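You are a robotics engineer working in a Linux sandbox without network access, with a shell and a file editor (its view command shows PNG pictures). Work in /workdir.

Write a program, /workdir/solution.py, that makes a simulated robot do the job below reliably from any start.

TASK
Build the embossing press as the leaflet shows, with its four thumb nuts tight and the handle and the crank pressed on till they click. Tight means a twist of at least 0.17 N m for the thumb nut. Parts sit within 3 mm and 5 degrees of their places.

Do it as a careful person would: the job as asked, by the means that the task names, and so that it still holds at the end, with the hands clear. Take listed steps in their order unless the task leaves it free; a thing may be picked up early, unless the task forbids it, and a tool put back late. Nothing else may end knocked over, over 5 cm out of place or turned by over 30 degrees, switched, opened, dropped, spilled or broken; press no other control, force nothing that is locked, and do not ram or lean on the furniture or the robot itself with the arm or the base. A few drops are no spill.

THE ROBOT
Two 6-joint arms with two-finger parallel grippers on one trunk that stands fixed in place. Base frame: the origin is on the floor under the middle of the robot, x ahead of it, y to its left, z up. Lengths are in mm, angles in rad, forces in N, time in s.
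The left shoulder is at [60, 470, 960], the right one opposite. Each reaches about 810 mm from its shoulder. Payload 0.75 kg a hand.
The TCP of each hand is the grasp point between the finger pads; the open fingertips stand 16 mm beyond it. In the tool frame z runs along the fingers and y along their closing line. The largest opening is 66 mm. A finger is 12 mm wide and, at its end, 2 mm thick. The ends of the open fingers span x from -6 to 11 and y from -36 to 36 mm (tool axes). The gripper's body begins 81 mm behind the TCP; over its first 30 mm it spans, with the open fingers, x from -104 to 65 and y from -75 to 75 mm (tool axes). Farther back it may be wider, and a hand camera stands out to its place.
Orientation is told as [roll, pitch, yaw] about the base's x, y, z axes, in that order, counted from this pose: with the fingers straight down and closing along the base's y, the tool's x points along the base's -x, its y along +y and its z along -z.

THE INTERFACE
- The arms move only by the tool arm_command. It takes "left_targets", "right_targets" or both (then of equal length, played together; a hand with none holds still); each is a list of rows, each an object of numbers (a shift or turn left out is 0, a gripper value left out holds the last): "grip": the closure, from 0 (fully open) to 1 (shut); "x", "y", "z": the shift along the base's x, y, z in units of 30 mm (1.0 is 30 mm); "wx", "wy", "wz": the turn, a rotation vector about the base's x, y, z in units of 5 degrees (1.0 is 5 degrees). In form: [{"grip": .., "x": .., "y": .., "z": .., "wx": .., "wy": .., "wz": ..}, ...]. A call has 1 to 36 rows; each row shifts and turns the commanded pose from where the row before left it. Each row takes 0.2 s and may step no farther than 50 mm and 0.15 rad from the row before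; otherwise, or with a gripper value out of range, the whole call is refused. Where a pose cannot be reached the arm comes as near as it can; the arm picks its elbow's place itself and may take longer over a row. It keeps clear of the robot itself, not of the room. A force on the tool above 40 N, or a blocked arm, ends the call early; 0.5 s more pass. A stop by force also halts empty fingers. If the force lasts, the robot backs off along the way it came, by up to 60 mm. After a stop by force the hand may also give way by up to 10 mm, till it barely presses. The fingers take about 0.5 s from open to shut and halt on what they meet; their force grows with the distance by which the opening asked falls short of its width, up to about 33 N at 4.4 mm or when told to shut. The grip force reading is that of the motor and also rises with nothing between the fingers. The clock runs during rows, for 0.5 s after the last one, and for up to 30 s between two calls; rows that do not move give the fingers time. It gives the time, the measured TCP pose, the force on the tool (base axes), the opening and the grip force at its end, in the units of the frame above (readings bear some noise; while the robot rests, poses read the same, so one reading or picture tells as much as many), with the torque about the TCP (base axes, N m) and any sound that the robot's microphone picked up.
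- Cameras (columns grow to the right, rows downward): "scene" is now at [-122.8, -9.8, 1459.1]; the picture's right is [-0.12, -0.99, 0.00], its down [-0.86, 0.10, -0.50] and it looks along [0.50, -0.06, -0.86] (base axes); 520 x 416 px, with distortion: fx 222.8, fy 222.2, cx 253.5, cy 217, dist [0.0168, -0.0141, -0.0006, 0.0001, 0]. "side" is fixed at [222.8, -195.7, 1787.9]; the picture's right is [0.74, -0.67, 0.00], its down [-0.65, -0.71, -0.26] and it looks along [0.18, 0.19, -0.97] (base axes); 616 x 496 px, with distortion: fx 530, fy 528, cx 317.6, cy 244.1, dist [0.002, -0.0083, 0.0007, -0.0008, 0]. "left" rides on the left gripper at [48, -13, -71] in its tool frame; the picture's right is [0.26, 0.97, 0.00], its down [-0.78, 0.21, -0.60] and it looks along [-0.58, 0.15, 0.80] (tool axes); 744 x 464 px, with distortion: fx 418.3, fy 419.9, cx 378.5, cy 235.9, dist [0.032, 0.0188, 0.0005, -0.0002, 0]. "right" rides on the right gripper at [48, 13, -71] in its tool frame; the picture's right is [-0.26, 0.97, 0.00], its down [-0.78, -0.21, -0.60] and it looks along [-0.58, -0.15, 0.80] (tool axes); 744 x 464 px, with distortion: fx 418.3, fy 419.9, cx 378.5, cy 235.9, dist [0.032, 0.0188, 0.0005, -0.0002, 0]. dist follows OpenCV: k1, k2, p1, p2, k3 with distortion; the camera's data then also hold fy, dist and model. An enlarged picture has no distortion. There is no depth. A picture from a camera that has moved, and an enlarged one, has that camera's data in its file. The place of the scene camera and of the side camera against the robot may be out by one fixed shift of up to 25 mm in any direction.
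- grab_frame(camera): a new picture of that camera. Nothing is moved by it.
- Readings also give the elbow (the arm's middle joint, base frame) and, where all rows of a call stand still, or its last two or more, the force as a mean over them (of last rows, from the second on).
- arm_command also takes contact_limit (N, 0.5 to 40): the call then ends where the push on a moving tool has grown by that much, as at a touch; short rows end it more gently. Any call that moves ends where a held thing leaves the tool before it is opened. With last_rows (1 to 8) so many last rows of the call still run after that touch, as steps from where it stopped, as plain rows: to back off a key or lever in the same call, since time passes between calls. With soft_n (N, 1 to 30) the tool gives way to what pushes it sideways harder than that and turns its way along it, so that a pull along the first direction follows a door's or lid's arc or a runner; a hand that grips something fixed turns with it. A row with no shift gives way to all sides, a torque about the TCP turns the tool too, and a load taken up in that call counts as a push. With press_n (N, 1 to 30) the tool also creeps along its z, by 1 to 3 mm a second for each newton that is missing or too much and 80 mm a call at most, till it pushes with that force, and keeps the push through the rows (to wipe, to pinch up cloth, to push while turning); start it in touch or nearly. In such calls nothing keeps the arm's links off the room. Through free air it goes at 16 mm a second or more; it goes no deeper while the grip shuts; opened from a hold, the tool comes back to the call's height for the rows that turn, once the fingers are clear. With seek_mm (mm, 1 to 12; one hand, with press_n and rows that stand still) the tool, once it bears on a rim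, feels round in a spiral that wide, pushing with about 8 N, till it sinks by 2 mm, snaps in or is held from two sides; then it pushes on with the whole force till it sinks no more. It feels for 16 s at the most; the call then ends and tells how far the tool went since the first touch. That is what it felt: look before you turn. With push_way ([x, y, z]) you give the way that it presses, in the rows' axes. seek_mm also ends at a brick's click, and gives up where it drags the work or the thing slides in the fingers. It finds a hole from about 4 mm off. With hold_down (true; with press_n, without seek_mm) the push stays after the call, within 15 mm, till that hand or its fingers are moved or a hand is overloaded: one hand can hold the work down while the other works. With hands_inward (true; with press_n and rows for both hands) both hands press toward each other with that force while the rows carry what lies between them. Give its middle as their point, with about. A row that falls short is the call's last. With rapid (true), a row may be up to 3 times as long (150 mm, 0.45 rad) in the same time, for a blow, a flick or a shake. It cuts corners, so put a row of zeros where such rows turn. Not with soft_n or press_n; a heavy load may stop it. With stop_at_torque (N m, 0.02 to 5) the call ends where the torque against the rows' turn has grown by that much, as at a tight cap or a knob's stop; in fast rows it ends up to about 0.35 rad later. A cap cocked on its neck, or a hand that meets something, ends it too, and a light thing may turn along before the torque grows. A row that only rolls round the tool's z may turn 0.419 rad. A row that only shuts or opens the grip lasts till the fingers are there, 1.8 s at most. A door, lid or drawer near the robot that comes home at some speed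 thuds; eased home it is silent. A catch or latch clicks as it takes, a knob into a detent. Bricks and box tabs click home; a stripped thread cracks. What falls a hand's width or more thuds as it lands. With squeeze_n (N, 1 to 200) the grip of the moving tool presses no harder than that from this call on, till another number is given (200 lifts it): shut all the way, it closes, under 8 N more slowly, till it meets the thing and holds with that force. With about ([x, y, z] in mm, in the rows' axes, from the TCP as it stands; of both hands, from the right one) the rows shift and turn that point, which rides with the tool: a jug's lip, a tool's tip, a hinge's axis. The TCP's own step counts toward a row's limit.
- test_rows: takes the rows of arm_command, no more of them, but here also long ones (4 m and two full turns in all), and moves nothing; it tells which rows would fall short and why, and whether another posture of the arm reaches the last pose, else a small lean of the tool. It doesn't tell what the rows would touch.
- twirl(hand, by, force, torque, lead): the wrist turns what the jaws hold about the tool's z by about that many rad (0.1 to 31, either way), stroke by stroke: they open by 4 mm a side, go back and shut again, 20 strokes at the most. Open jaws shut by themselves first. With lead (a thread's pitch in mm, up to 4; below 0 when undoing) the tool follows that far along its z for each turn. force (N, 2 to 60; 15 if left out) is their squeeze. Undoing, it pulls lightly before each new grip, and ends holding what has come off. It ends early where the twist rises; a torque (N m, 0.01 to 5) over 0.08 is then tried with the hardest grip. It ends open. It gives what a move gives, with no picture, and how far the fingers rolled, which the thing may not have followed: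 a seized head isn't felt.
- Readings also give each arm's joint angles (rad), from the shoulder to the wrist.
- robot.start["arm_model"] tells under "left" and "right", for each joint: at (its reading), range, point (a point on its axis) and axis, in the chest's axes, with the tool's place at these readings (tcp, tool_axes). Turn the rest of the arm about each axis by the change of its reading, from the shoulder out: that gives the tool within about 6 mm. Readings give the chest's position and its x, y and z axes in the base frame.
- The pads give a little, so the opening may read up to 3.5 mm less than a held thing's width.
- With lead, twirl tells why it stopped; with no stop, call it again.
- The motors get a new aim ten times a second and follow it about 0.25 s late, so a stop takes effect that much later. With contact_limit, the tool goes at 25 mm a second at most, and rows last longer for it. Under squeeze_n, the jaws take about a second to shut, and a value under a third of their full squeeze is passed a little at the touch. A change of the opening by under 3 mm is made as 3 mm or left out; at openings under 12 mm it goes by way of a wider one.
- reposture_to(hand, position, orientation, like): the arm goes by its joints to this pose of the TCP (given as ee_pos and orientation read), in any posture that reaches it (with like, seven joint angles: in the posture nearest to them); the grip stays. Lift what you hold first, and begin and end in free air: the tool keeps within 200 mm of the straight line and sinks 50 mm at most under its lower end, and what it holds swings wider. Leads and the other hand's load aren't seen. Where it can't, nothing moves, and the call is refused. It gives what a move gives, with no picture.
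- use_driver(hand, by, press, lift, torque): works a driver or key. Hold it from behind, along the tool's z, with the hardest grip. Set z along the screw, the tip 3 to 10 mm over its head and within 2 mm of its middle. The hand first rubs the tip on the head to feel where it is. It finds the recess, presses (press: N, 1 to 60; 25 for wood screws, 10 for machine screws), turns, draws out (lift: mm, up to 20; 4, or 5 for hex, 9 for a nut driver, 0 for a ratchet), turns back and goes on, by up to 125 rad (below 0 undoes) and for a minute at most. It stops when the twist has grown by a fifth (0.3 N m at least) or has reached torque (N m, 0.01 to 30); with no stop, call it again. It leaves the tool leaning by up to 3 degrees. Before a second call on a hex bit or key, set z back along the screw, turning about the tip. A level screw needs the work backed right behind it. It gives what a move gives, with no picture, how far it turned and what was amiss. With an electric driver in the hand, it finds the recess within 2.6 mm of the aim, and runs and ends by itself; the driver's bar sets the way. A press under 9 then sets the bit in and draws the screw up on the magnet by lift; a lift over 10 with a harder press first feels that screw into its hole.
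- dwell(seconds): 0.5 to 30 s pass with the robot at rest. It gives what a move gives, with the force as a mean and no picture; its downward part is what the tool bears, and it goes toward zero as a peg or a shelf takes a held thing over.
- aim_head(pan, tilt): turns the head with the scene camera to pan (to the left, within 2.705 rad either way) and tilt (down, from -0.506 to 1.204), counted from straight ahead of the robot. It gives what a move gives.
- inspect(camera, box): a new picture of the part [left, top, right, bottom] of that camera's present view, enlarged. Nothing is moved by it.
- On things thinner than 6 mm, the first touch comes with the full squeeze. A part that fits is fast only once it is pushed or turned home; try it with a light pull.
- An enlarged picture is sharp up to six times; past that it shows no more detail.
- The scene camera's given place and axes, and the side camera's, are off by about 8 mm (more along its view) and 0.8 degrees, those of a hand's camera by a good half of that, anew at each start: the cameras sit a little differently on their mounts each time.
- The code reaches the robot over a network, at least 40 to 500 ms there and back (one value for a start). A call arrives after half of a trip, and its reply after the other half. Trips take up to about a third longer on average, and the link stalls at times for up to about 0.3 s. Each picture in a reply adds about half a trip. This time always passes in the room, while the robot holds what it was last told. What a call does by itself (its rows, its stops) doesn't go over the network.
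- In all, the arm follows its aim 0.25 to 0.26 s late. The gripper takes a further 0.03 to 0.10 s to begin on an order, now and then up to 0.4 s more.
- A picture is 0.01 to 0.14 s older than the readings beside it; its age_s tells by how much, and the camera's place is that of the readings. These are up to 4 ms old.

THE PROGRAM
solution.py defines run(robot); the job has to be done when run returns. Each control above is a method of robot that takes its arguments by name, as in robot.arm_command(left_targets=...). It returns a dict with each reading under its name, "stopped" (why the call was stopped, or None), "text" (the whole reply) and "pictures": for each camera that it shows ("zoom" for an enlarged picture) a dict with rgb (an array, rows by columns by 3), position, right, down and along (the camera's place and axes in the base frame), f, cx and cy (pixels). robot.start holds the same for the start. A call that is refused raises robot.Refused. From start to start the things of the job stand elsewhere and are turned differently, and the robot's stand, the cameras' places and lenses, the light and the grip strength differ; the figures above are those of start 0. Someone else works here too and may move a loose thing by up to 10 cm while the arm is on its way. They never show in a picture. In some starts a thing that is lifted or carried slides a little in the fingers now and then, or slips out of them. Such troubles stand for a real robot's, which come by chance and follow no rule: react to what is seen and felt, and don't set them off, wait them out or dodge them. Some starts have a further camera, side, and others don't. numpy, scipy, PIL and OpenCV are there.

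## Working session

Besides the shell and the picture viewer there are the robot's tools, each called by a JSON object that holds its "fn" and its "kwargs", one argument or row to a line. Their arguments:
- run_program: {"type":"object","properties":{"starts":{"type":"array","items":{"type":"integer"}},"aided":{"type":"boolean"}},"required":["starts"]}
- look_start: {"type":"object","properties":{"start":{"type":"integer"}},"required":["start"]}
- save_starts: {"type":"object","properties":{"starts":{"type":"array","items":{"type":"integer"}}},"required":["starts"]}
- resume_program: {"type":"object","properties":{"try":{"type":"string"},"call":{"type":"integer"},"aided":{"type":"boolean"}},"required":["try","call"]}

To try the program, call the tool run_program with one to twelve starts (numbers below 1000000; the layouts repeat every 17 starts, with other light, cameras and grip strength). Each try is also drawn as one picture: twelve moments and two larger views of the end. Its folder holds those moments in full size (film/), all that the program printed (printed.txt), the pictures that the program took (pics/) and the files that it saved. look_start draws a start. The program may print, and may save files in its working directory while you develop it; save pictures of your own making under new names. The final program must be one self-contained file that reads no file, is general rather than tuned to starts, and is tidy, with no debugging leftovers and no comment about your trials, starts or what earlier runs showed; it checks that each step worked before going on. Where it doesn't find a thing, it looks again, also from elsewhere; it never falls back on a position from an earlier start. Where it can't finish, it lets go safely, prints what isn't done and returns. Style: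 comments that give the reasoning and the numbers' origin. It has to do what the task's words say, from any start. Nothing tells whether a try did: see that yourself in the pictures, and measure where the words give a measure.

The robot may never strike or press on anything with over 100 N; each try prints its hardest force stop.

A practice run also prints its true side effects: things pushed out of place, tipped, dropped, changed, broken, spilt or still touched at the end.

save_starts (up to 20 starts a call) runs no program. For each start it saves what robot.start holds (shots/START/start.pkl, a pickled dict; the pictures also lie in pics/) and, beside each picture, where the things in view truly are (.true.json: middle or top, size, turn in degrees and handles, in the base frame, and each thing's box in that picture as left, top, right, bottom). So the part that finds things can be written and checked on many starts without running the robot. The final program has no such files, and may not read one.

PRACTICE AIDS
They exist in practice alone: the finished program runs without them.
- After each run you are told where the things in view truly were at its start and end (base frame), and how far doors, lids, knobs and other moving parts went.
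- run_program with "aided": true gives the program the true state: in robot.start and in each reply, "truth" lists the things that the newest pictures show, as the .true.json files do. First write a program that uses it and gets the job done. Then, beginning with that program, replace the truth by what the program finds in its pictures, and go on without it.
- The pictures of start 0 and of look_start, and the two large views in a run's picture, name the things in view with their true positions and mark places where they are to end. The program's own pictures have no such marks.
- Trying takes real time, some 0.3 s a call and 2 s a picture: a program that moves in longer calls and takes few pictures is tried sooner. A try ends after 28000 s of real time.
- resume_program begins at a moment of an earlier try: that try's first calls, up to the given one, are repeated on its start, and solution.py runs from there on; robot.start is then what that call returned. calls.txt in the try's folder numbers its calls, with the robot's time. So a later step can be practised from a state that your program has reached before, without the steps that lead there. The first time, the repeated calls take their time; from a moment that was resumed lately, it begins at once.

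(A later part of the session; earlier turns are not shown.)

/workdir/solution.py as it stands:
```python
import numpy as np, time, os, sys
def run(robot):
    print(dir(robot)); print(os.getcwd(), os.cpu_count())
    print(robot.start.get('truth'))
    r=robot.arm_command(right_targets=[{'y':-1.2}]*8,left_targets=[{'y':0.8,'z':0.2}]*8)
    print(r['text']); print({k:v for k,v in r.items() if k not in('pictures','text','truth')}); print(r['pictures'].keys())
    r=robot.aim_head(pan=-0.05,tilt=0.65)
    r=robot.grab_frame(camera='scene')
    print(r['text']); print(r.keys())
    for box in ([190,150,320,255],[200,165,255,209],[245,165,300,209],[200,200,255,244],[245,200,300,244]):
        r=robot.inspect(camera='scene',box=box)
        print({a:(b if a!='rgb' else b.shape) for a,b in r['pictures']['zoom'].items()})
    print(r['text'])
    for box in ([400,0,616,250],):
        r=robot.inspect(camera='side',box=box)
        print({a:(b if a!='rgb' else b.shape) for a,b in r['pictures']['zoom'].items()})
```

View /workdir/runs/003_start0/film.png

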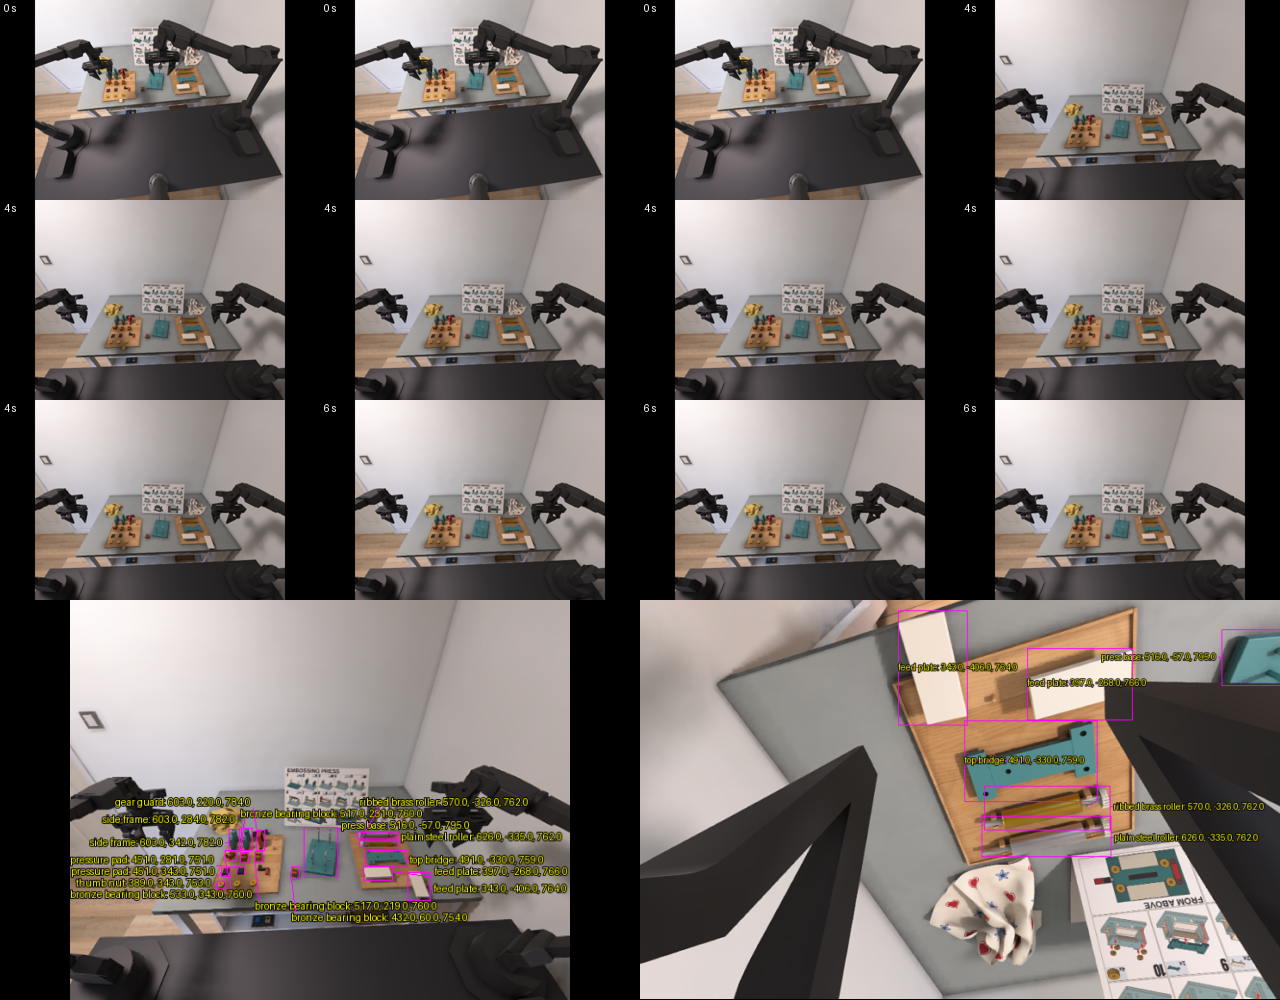

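View /workdir/runs/003_start0/pics/008_zoom.png

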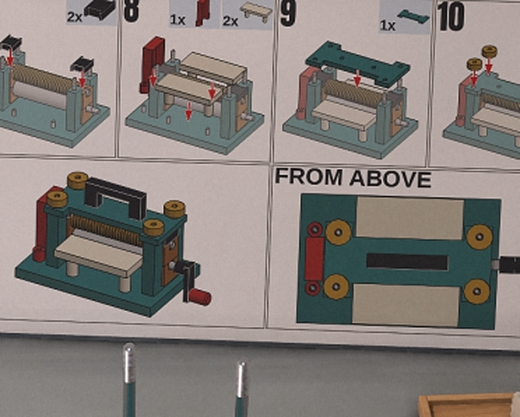

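```bash
cd /workdir; mkdir -p dev; cat > dev/lib0.py <<'E'
import numpy as np, time, os, sys, pickle
from scipy.spatial.transform import Rotation as Rot
R0=np.diag([-1.,1,-1])
def R_of(rpy): return Rot.from_euler('xyz',rpy).as_matrix()@R0
class Bot:
    def __init__(s,robot):
        s.r=robot; s.last=robot.start
        s.cmd={h:s.pose(h) for h in('left','right')}
    def pose(s,h): return np.array(s.last[h+'_ee_pos']),R_of(s.last[h+'_orientation'])
    def rows(s,h,p,R,step=30,astep=0.12,grip=None):
        p0,Ra=s.cmd[h]
        d=np.array(p,float)-p0; w=Rot.from_matrix(R@Ra.T).as_rotvec()
        n=int(max(1,np.ceil(max(np.linalg.norm(d)/step,np.linalg.norm(w)/astep))))
        row=dict(zip(('x','y','z','wx','wy','wz'),map(float,np.r_[d/n/30,w/n/np.radians(5)])))
        if grip is not None: row['grip']=grip
        s.cmd[h]=(np.array(p,float),R)
        return [row]*n
    def go(s,h,p,R,step=30,grip=None,**k):
        rows=s.rows(h,p,R,step,grip=grip)
        for i in range(0,len(rows),36):
            s.last=s.r.arm_command(**{h+'_targets':rows[i:i+36]},**k)
        return s.last
    def show(s,h,tag=''):
        p,R=s.pose(h); pc,Rc=s.cmd[h]
        print(tag,h,'t',s.last['t'],'p',p,'err',np.round(p-pc,1),np.round(np.degrees(Rot.from_matrix(R@Rc.T).as_rotvec()),2),'F',s.last[h+'_ft_force'],'T',s.last[h+'_wrist_torque'],'w',s.last[h+'_gripper_width'],s.last[h+'_gripper_force'],s.last['stopped'])
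CAM={'left':(np.array([48,-13,-71.]),np.array([[0.26,0.97,0],[-0.78,0.21,-0.6],[-0.58,0.15,0.8]])),'right':(np.array([48,13,-71.]),np.array([[-0.26,0.97,0],[-0.78,-0.21,-0.6],[-0.58,-0.15,0.8]]))}
def proj(pic,P):
    d=np.array(P,float)-pic['position']; z=d@pic['along']
    return np.array([pic['cx']+pic['f']*(d@pic['right'])/z,pic['cy']+pic['f']*(d@pic['down'])/z]),z
def zoom_at(robot,cam,pic,P,width_mm):
    (u,v),z=proj(pic,P); H,W=pic['rgb'].shape[:2]
    w=min(W,width_mm*pic['f']/z); h=w*H/W
    l=np.clip(u-w/2,0,W-w); t=np.clip(v-h/2,0,H-h)
    return robot.inspect(camera=cam,box=[int(l),int(t),int(l+w),int(t+h)])['pictures']['zoom']
E
cat dev/lib0.py > solution.py; cat >> solution.py <<'E'
def run(robot):
    b=Bot(robot)
    b.go('left',[330,450,1030],R_of([0,0,0])); b.show('left')
    b.go('right',[560,-90,1080],R_of([0,-0.6,0.2])); b.show('right')
    pic=robot.grab_frame(camera='right')['pictures']['right']
    for v in (0,100,200):
        for u in (120,290,460):
            robot.inspect(camera='right',box=[u,v,u+186,v+116])
E
```

```text
(no output)
```

{"fn": "run_program", "kwargs": {
  "starts": [0]
}}

```text
start 0: the program ran to its end; ended at 9 s after 12 calls; force stops 0; side effects: none; picture: runs/004_start0/film.png
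truly, at the start (base frame, mm): press base middle [516.0, -57.0, 795.0], turned -13.0 degrees; side frame middle [603.0, 342.0, 782.0], turned -90.0 degrees; side frame middle [603.0, 284.0, 782.0], turned -90.0 degrees; bronze bearing block middle [533.0, 343.0, 760.0], turned -126.0 degrees; bronze bearing block middle [517.0, 281.0, 760.0], turned -90.0 degrees; bronze bearing block middle [517.0, 219.0, 760.0], turned -90.0 degrees; bronze bearing block middle [432.0, 60.0, 754.0], turned 80.0 degrees; pressure pad middle [451.0, 343.0, 751.0], turned -90.0 degrees; pressure pad middle [451.0, 281.0, 751.0], turned -90.0 degrees; plain steel roller middle [626.0, -335.0, 762.0], turned 0.0 degrees; ribbed brass roller middle [570.0, -326.0, 762.0], turned 0.0 degrees; feed plate middle [397.0, -268.0, 766.0], turned -90.0 degrees; feed plate middle [343.0, -406.0, 764.0], turned -4.0 degrees; gear guard middle [603.0, 220.0, 784.0], turned -90.0 degrees; top bridge middle [491.0, -330.0, 759.0], turned -90.0 degrees; thumb nut middle [389.0, 343.0, 753.0], turned -90.0 degrees
truly, at the end (base frame, mm): press base middle [516.0, -57.0, 795.0], turned -13.0 degrees; side frame middle [603.0, 342.0, 782.0], turned -90.0 degrees; side frame middle [603.0, 284.0, 782.0], turned -90.0 degrees; bronze bearing block middle [533.0, 343.0, 760.0], turned -126.0 degrees; bronze bearing block middle [517.0, 281.0, 760.0], turned -90.0 degrees; bronze bearing block middle [517.0, 219.0, 760.0], turned -90.0 degrees; bronze bearing block middle [432.0, 60.0, 754.0], turned 80.0 degrees; pressure pad middle [451.0, 343.0, 751.0], turned -90.0 degrees; pressure pad middle [451.0, 281.0, 751.0], turned -90.0 degrees; plain steel roller middle [626.0, -335.0, 762.0], turned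 0.0 degrees; ribbed brass roller middle [570.0, -326.0, 762.0], turned 0.0 degrees; feed plate middle [397.0, -268.0, 766.0], turned -90.0 degrees; feed plate middle [343.0, -406.0, 764.0], turned -4.0 degrees; gear guard middle [603.0, 220.0, 784.0], turned -90.0 degrees; top bridge middle [491.0, -330.0, 759.0], turned -90.0 degrees; thumb nut middle [389.0, 343.0, 753.0], turned -90.0 degrees
 left t 2.1 p [ 332.8  449.4 1029.7] err [ 2.8 -0.6 -0.3] [-0.29 -0.    0.17] F [2.8, -0.3, 1.2] T [0.0, -0.14, 0.0] w 66.0 0.1 None
 right t 4.9 p [ 560.   -92.1 1079.3] err [ 0.  -2.1 -0.7] [0.26 0.87 0.35] F [-5.0, -5.5, -2.4] T [0.05, 0.04, -0.02] w 66.0 0.0 None
```

```bash
cd /workdir; cat > dev/mont.py <<'E'
#!/usr/bin/env python3
# mont.py out cols scale [-r] files...
import sys,cv2,numpy as np
out,cols,sc=sys.argv[1],int(sys.argv[2]),float(sys.argv[3]); fs=sys.argv[4:]
rot=fs[0]=='-r'
if rot: fs=fs[1:]
ims=[]
for f in fs:
    i=cv2.imread(f)
    if rot: i=i[::-1,::-1].copy()
    i=cv2.resize(i,None,fx=sc,fy=sc,interpolation=cv2.INTER_AREA if sc<1 else cv2.INTER_CUBIC)
    cv2.putText(i,f.split('/')[-1][:-4],(3,12),0,0.4,(0,255,255),1); ims.append(i)
H=max(i.shape[0] for i in ims);W=max(i.shape[1] for i in ims)
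n=-(-len(ims)//cols); M=np.zeros((n*H,cols*W,3),np.uint8)
for k,i in enumerate(ims): M[k//cols*H:k//cols*H+i.shape[0],k%cols*W:k%cols*W+i.shape[1]]=i
cv2.imwrite(out,M); print(M.shape)
E
chmod +x dev/mont.py; dev/mont.py v/a.png 1 1 -r runs/004_start0/pics/003_right.png; cd runs/004_start0/pics; ../../../dev/mont.py /workdir/v/b.png 3 0.8 -r $(ls -r *zoom.png)
```

```text
(464, 744, 3)
(1110, 1785, 3)
```

View /workdir/v/a.png

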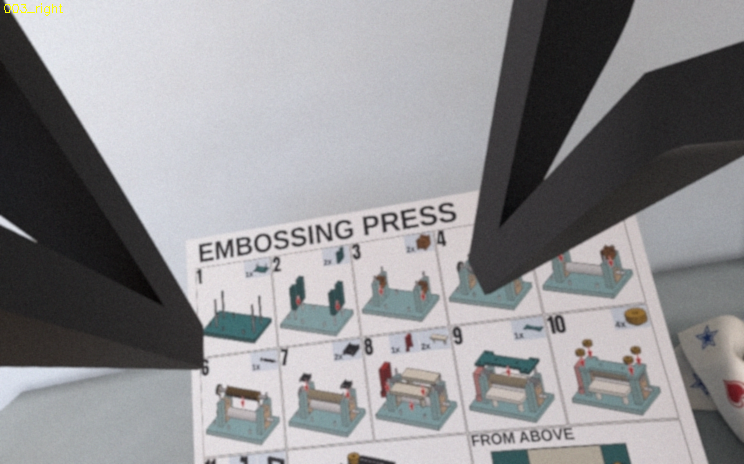

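```bash
cd /workdir; cat dev/lib0.py > solution.py; cat >> solution.py <<'E'
def run(robot):
    b=Bot(robot)
    b.go('left',[330,450,1030],R_of([0,0,0])); b.show('left')
    b.go('right',[520,-130,1080],R_of([0,-0.05,0.1])); b.show('right')
    pic=robot.grab_frame(camera='right')['pictures']['right']
    for v in (150,250,345):
        for u in (260,440):
            robot.inspect(camera='right',box=[u,v,u+186,v+116])
E
```

```text
(no output)
```

{"fn": "run_program", "kwargs": {
  "starts": [0]
}}

```text
start 0: the program ran to its end; ended at 7 s after 9 calls; force stops 0; side effects: none; picture: runs/005_start0/film.png
truly, at the start (base frame, mm): press base middle [516.0, -57.0, 795.0], turned -13.0 degrees; side frame middle [603.0, 342.0, 782.0], turned -90.0 degrees; side frame middle [603.0, 284.0, 782.0], turned -90.0 degrees; bronze bearing block middle [533.0, 343.0, 760.0], turned -126.0 degrees; bronze bearing block middle [517.0, 281.0, 760.0], turned -90.0 degrees; bronze bearing block middle [517.0, 219.0, 760.0], turned -90.0 degrees; bronze bearing block middle [432.0, 60.0, 754.0], turned 80.0 degrees; pressure pad middle [451.0, 343.0, 751.0], turned -90.0 degrees; pressure pad middle [451.0, 281.0, 751.0], turned -90.0 degrees; plain steel roller middle [626.0, -335.0, 762.0], turned 0.0 degrees; ribbed brass roller middle [570.0, -326.0, 762.0], turned 0.0 degrees; feed plate middle [397.0, -268.0, 766.0], turned -90.0 degrees; feed plate middle [343.0, -406.0, 764.0], turned -4.0 degrees; gear guard middle [603.0, 220.0, 784.0], turned -90.0 degrees; top bridge middle [491.0, -330.0, 759.0], turned -90.0 degrees; thumb nut middle [389.0, 343.0, 753.0], turned -90.0 degrees
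truly, at the end (base frame, mm): press base middle [516.0, -57.0, 795.0], turned -13.0 degrees; side frame middle [603.0, 342.0, 782.0], turned -90.0 degrees; side frame middle [603.0, 284.0, 782.0], turned -90.0 degrees; bronze bearing block middle [533.0, 343.0, 760.0], turned -126.0 degrees; bronze bearing block middle [517.0, 281.0, 760.0], turned -90.0 degrees; bronze bearing block middle [517.0, 219.0, 760.0], turned -90.0 degrees; bronze bearing block middle [432.0, 60.0, 754.0], turned 80.0 degrees; pressure pad middle [451.0, 343.0, 751.0], turned -90.0 degrees; pressure pad middle [451.0, 281.0, 751.0], turned -90.0 degrees; plain steel roller middle [626.0, -335.0, 762.0], turned 0.0 degrees; ribbed brass roller middle [570.0, -326.0, 762.0], turned 0.0 degrees; feed plate middle [397.0, -268.0, 766.0], turned -90.0 degrees; feed plate middle [343.0, -406.0, 764.0], turned -4.0 degrees; gear guard middle [603.0, 220.0, 784.0], turned -90.0 degrees; top bridge middle [491.0, -330.0, 759.0], turned -90.0 degrees; thumb nut middle [389.0, 343.0, 753.0], turned -90.0 degrees
 left t 2.1 p [ 333.2  449.3 1029.8] err [ 3.2 -0.7 -0.2] [-0.29 -0.    0.17] F [2.9, -0.2, 1.3] T [0.0, -0.14, 0.0] w 66.0 0.1 None
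 right t 4.3 p [ 439.8 -111.7 1081. ] err [-80.2  18.3   1. ] [ 0.93  0.54 -1.9 ] F [0.8, -0.2, 1.3] T [0.11, -0.08, -0.02] w 66.0 0.0 None
```

```bash
cd /workdir; cat > /tmp/st.py <<'E'
import cv2,json,glob,numpy as np
d='runs/005_start0/pics/'
F=1672; W,H=1500,1300
M=np.zeros((H,W,3),np.uint8)
for f in sorted(glob.glob(d+'*zoom.png')):
    j=json.load(open(f[:-3]+'json')); im=cv2.imread(f); s=F/j['f']
    A=np.array([[s,0,480-s*j['cx']],[0,s,350-s*j['cy']]])
    w=cv2.warpAffine(im,A,(W,H)); m=cv2.warpAffine(np.ones(im.shape[:2],np.uint8)*255,A,(W,H))==255
    M[m]=w[m]
cv2.imwrite('v/leaf.png',M[::-1,::-1])
E
python3 /tmp/st.py
```

```text
(no output)
```

View /workdir/v/leaf.png

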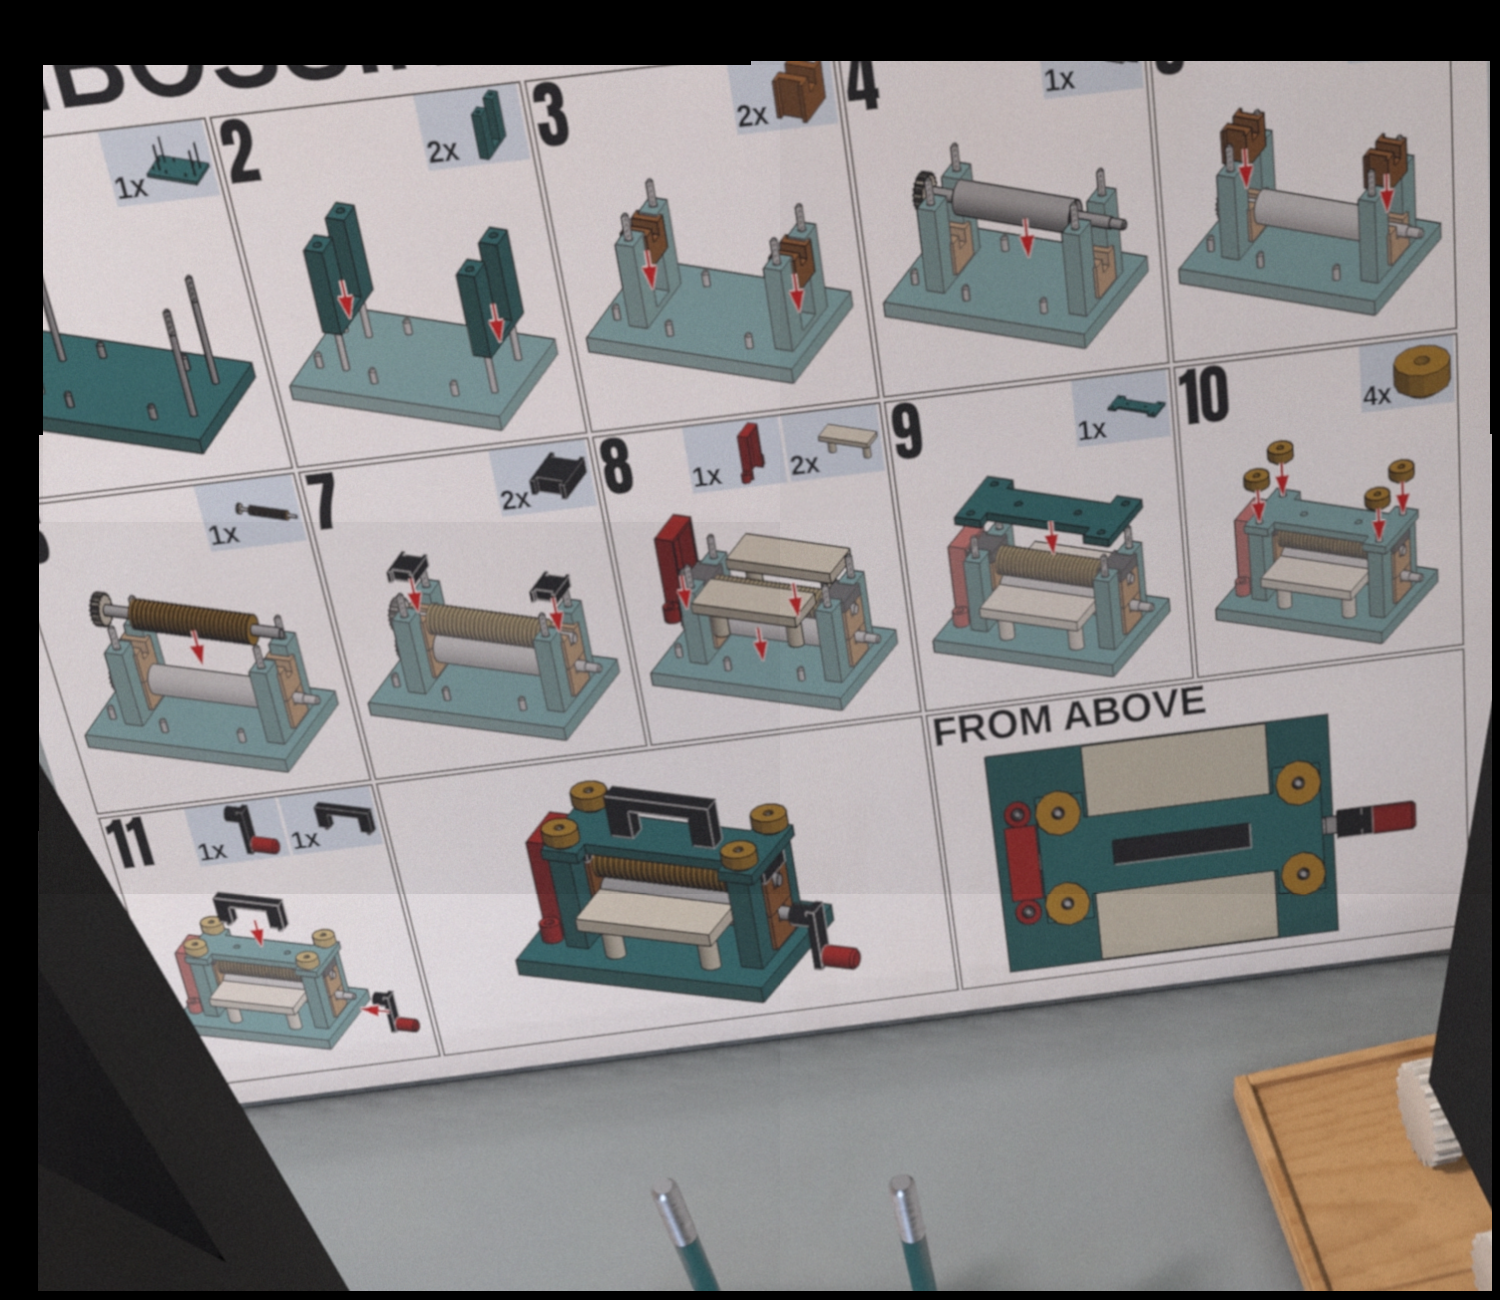

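```bash
cd /workdir
cat dev/lib0.py > solution.py; cat >> solution.py <<'E'
def run(robot):
    b=Bot(robot)
    b.go('left',[250,560,1030],R_of([0,0,0]))
    b.go('right',[200,-620,1030],R_of([0,0,0]))
    pic=robot.grab_frame(camera='side')['pictures']['side']
    for P,w in (([516,-57,780],300),([600,-330,760],230),([491,-330,760],220),([370,-340,770],260),([600,250,780],260),([470,250,760],260),([350,250,760],260)):
        zoom_at(robot,'side',pic,P,w)
    robot.aim_head(pan=0,tilt=0.9)
    pic=robot.grab_frame(camera='scene')['pictures']['scene']
    for P,w in (([516,-57,780],350),([550,-330,760],350),([380,-340,770],350),([570,250,780],350),([400,250,760],350),([480,-50,760],1200)):
        zoom_at(robot,'scene',pic,P,w)
E
```

```text
(no output)
```

{"fn": "run_program", "kwargs": {
  "starts": [0]
}}

```text
start 0: the program ran to its end; ended at 15 s after 18 calls; force stops 1, the hardest at 64 N; side effects: none; picture: runs/006_start0/film.png
truly, at the start (base frame, mm): press base middle [516.0, -57.0, 795.0], turned -13.0 degrees; side frame middle [603.0, 342.0, 782.0], turned -90.0 degrees; side frame middle [603.0, 284.0, 782.0], turned -90.0 degrees; bronze bearing block middle [533.0, 343.0, 760.0], turned -126.0 degrees; bronze bearing block middle [517.0, 281.0, 760.0], turned -90.0 degrees; bronze bearing block middle [517.0, 219.0, 760.0], turned -90.0 degrees; bronze bearing block middle [432.0, 60.0, 754.0], turned 80.0 degrees; pressure pad middle [451.0, 343.0, 751.0], turned -90.0 degrees; pressure pad middle [451.0, 281.0, 751.0], turned -90.0 degrees; plain steel roller middle [626.0, -335.0, 762.0], turned 0.0 degrees; ribbed brass roller middle [570.0, -326.0, 762.0], turned 0.0 degrees; feed plate middle [397.0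, -268.0, 766.0], turned -90.0 degrees; feed plate middle [343.0, -406.0, 764.0], turned -4.0 degrees; gear guard middle [603.0, 220.0, 784.0], turned -90.0 degrees; top bridge middle [491.0, -330.0, 759.0], turned -90.0 degrees; thumb nut middle [389.0, 343.0, 753.0], turned -90.0 degrees
truly, at the end (base frame, mm): press base middle [516.0, -57.0, 795.0], turned -13.0 degrees; side frame middle [603.0, 342.0, 782.0], turned -90.0 degrees; side frame middle [603.0, 284.0, 782.0], turned -90.0 degrees; bronze bearing block middle [533.0, 343.0, 760.0], turned -126.0 degrees; bronze bearing block middle [517.0, 281.0, 760.0], turned -90.0 degrees; bronze bearing block middle [517.0, 219.0, 760.0], turned -90.0 degrees; bronze bearing block middle [432.0, 60.0, 754.0], turned 80.0 degrees; pressure pad middle [451.0, 343.0, 751.0], turned -90.0 degrees; pressure pad middle [451.0, 281.0, 751.0], turned -90.0 degrees; plain steel roller middle [626.0, -335.0, 762.0], turned 0.0 degrees; ribbed brass roller middle [570.0, -326.0, 762.0], turned 0.0 degrees; feed plate middle [397.0, -268.0, 766.0], turned -90.0 degrees; feed plate middle [343.0, -406.0, 764.0], turned -4.0 degrees; gear guard middle [603.0, 220.0, 784.0], turned -90.0 degrees; top bridge middle [491.0, -330.0, 759.0], turned -90.0 degrees; thumb nut middle [389.0, 343.0, 753.0], turned -90.0 degrees
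```

```bash
cd /workdir; d=runs/006_start0/pics; dev/mont.py v/a.png 3 1 $d/00[4-9]_zoom.png;  dev/mont.py v/b.png 3 1.2 $d/01[3-8]_zoom.png
```

```text
(1000, 1848, 3)
(1000, 1872, 3)
```

View /workdir/v/a.png

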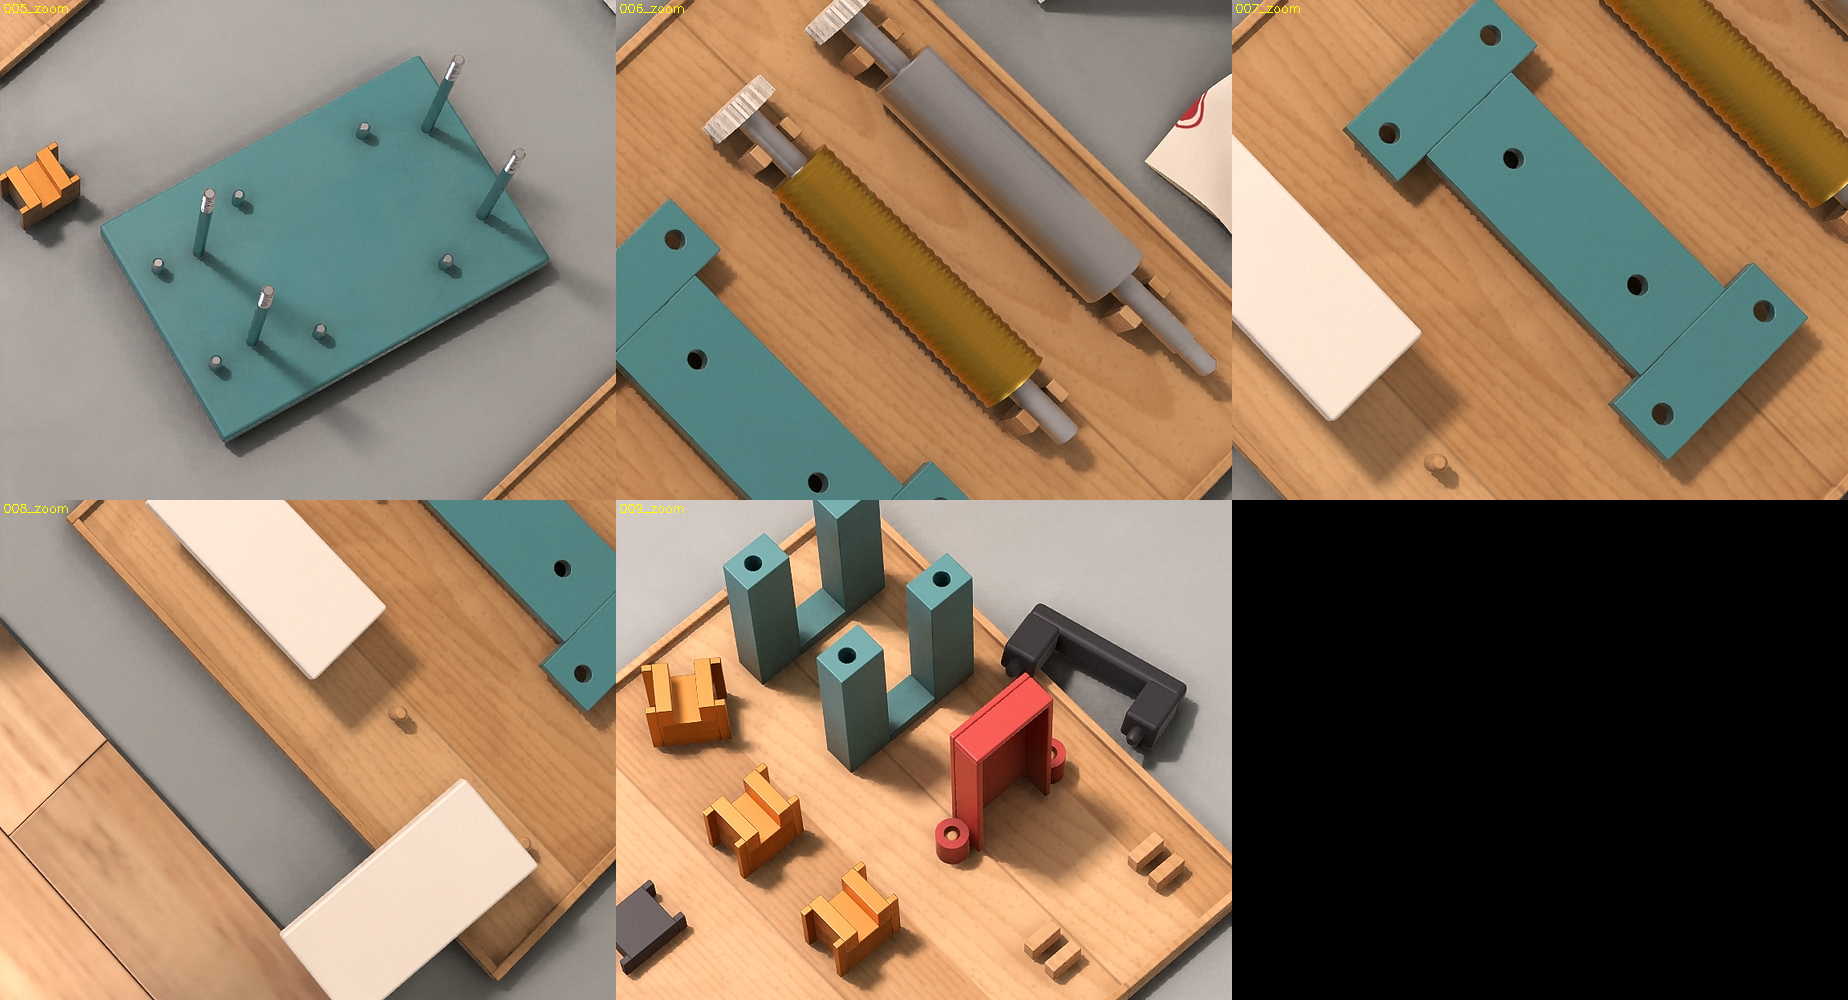

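View /workdir/v/b.png

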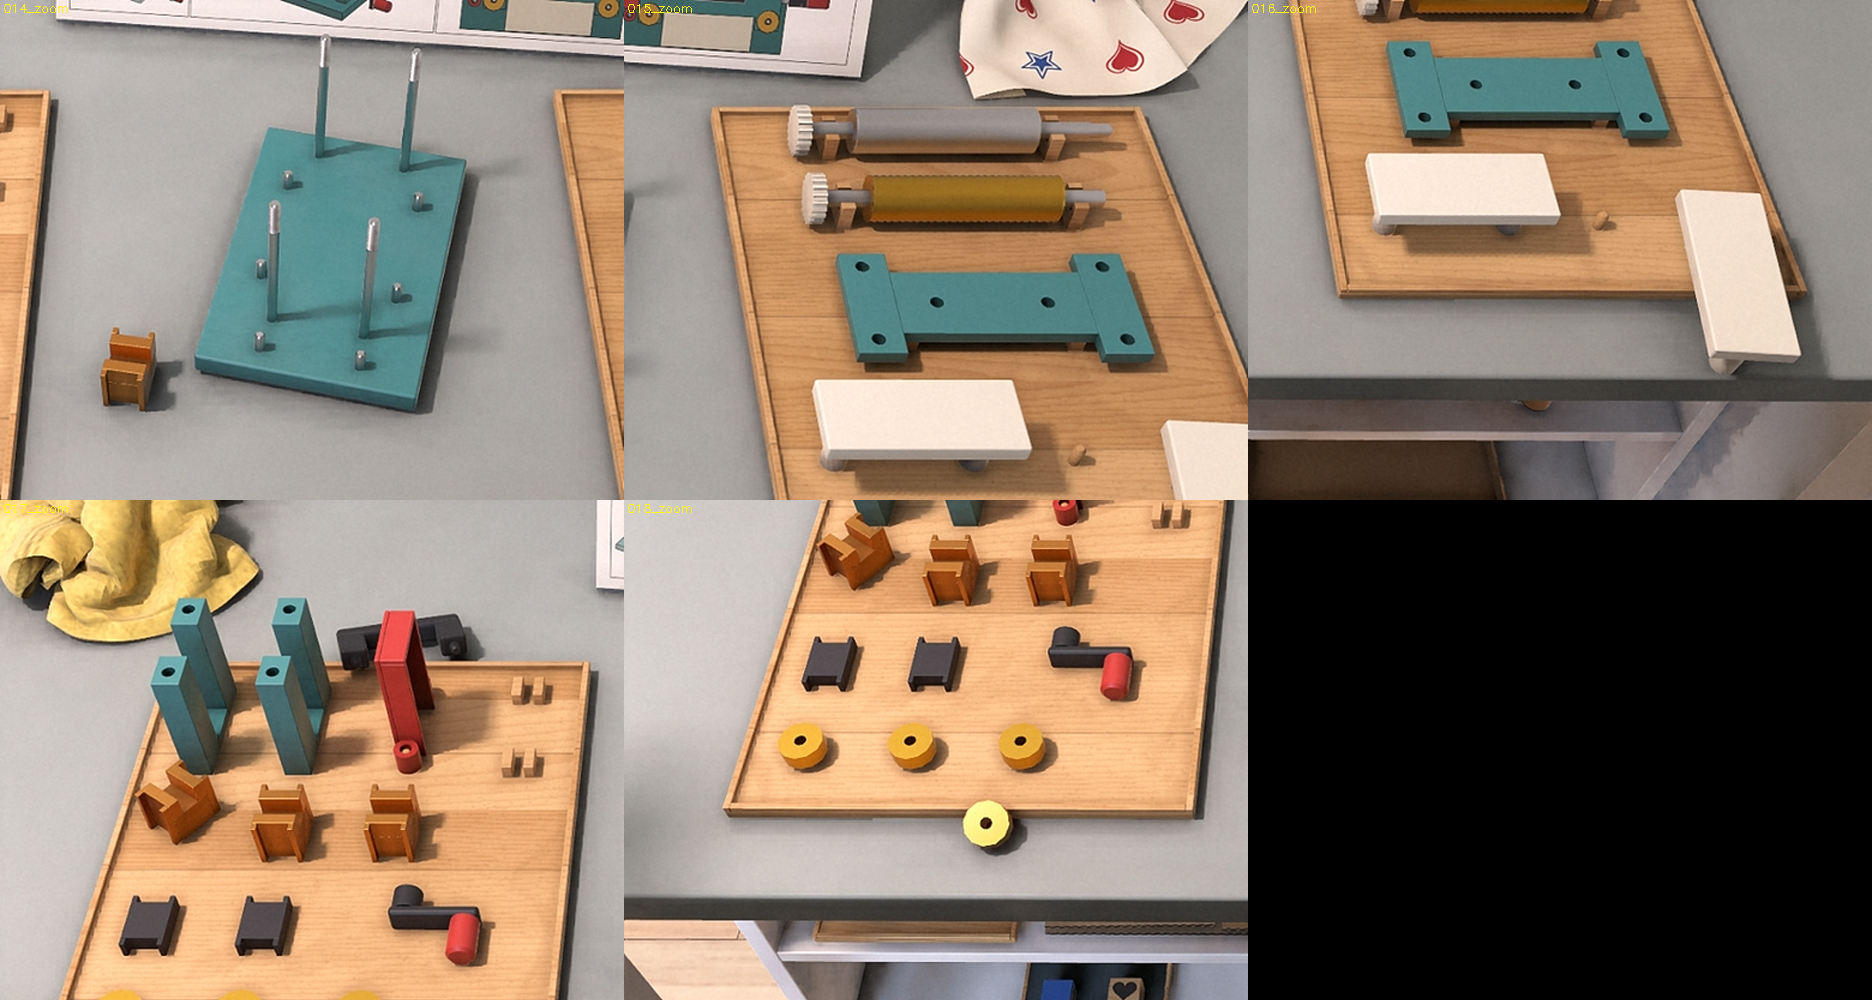

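```bash
cd /workdir; cat dev/lib0.py > solution.py; cat >> solution.py <<'E'
def run(robot):
    b=Bot(robot)
    b.go('left',[300,400,1080],R_of([0,0,0])); 
    b.go('right',[300,-400,1080],R_of([0,0,0]))
    robot.aim_head(pan=0,tilt=0.9)
    pic=robot.grab_frame(camera='scene')['pictures']['scene']
    out=[pic]
    for P,w in (([480,230,760],520),([480,-60,760],520),([480,-380,760],520)):
        out.append(zoom_at(robot,'scene',pic,P,w))
    pickle.dump(out,open('survey.pkl','wb'))
E
```

```text
(no output)
```

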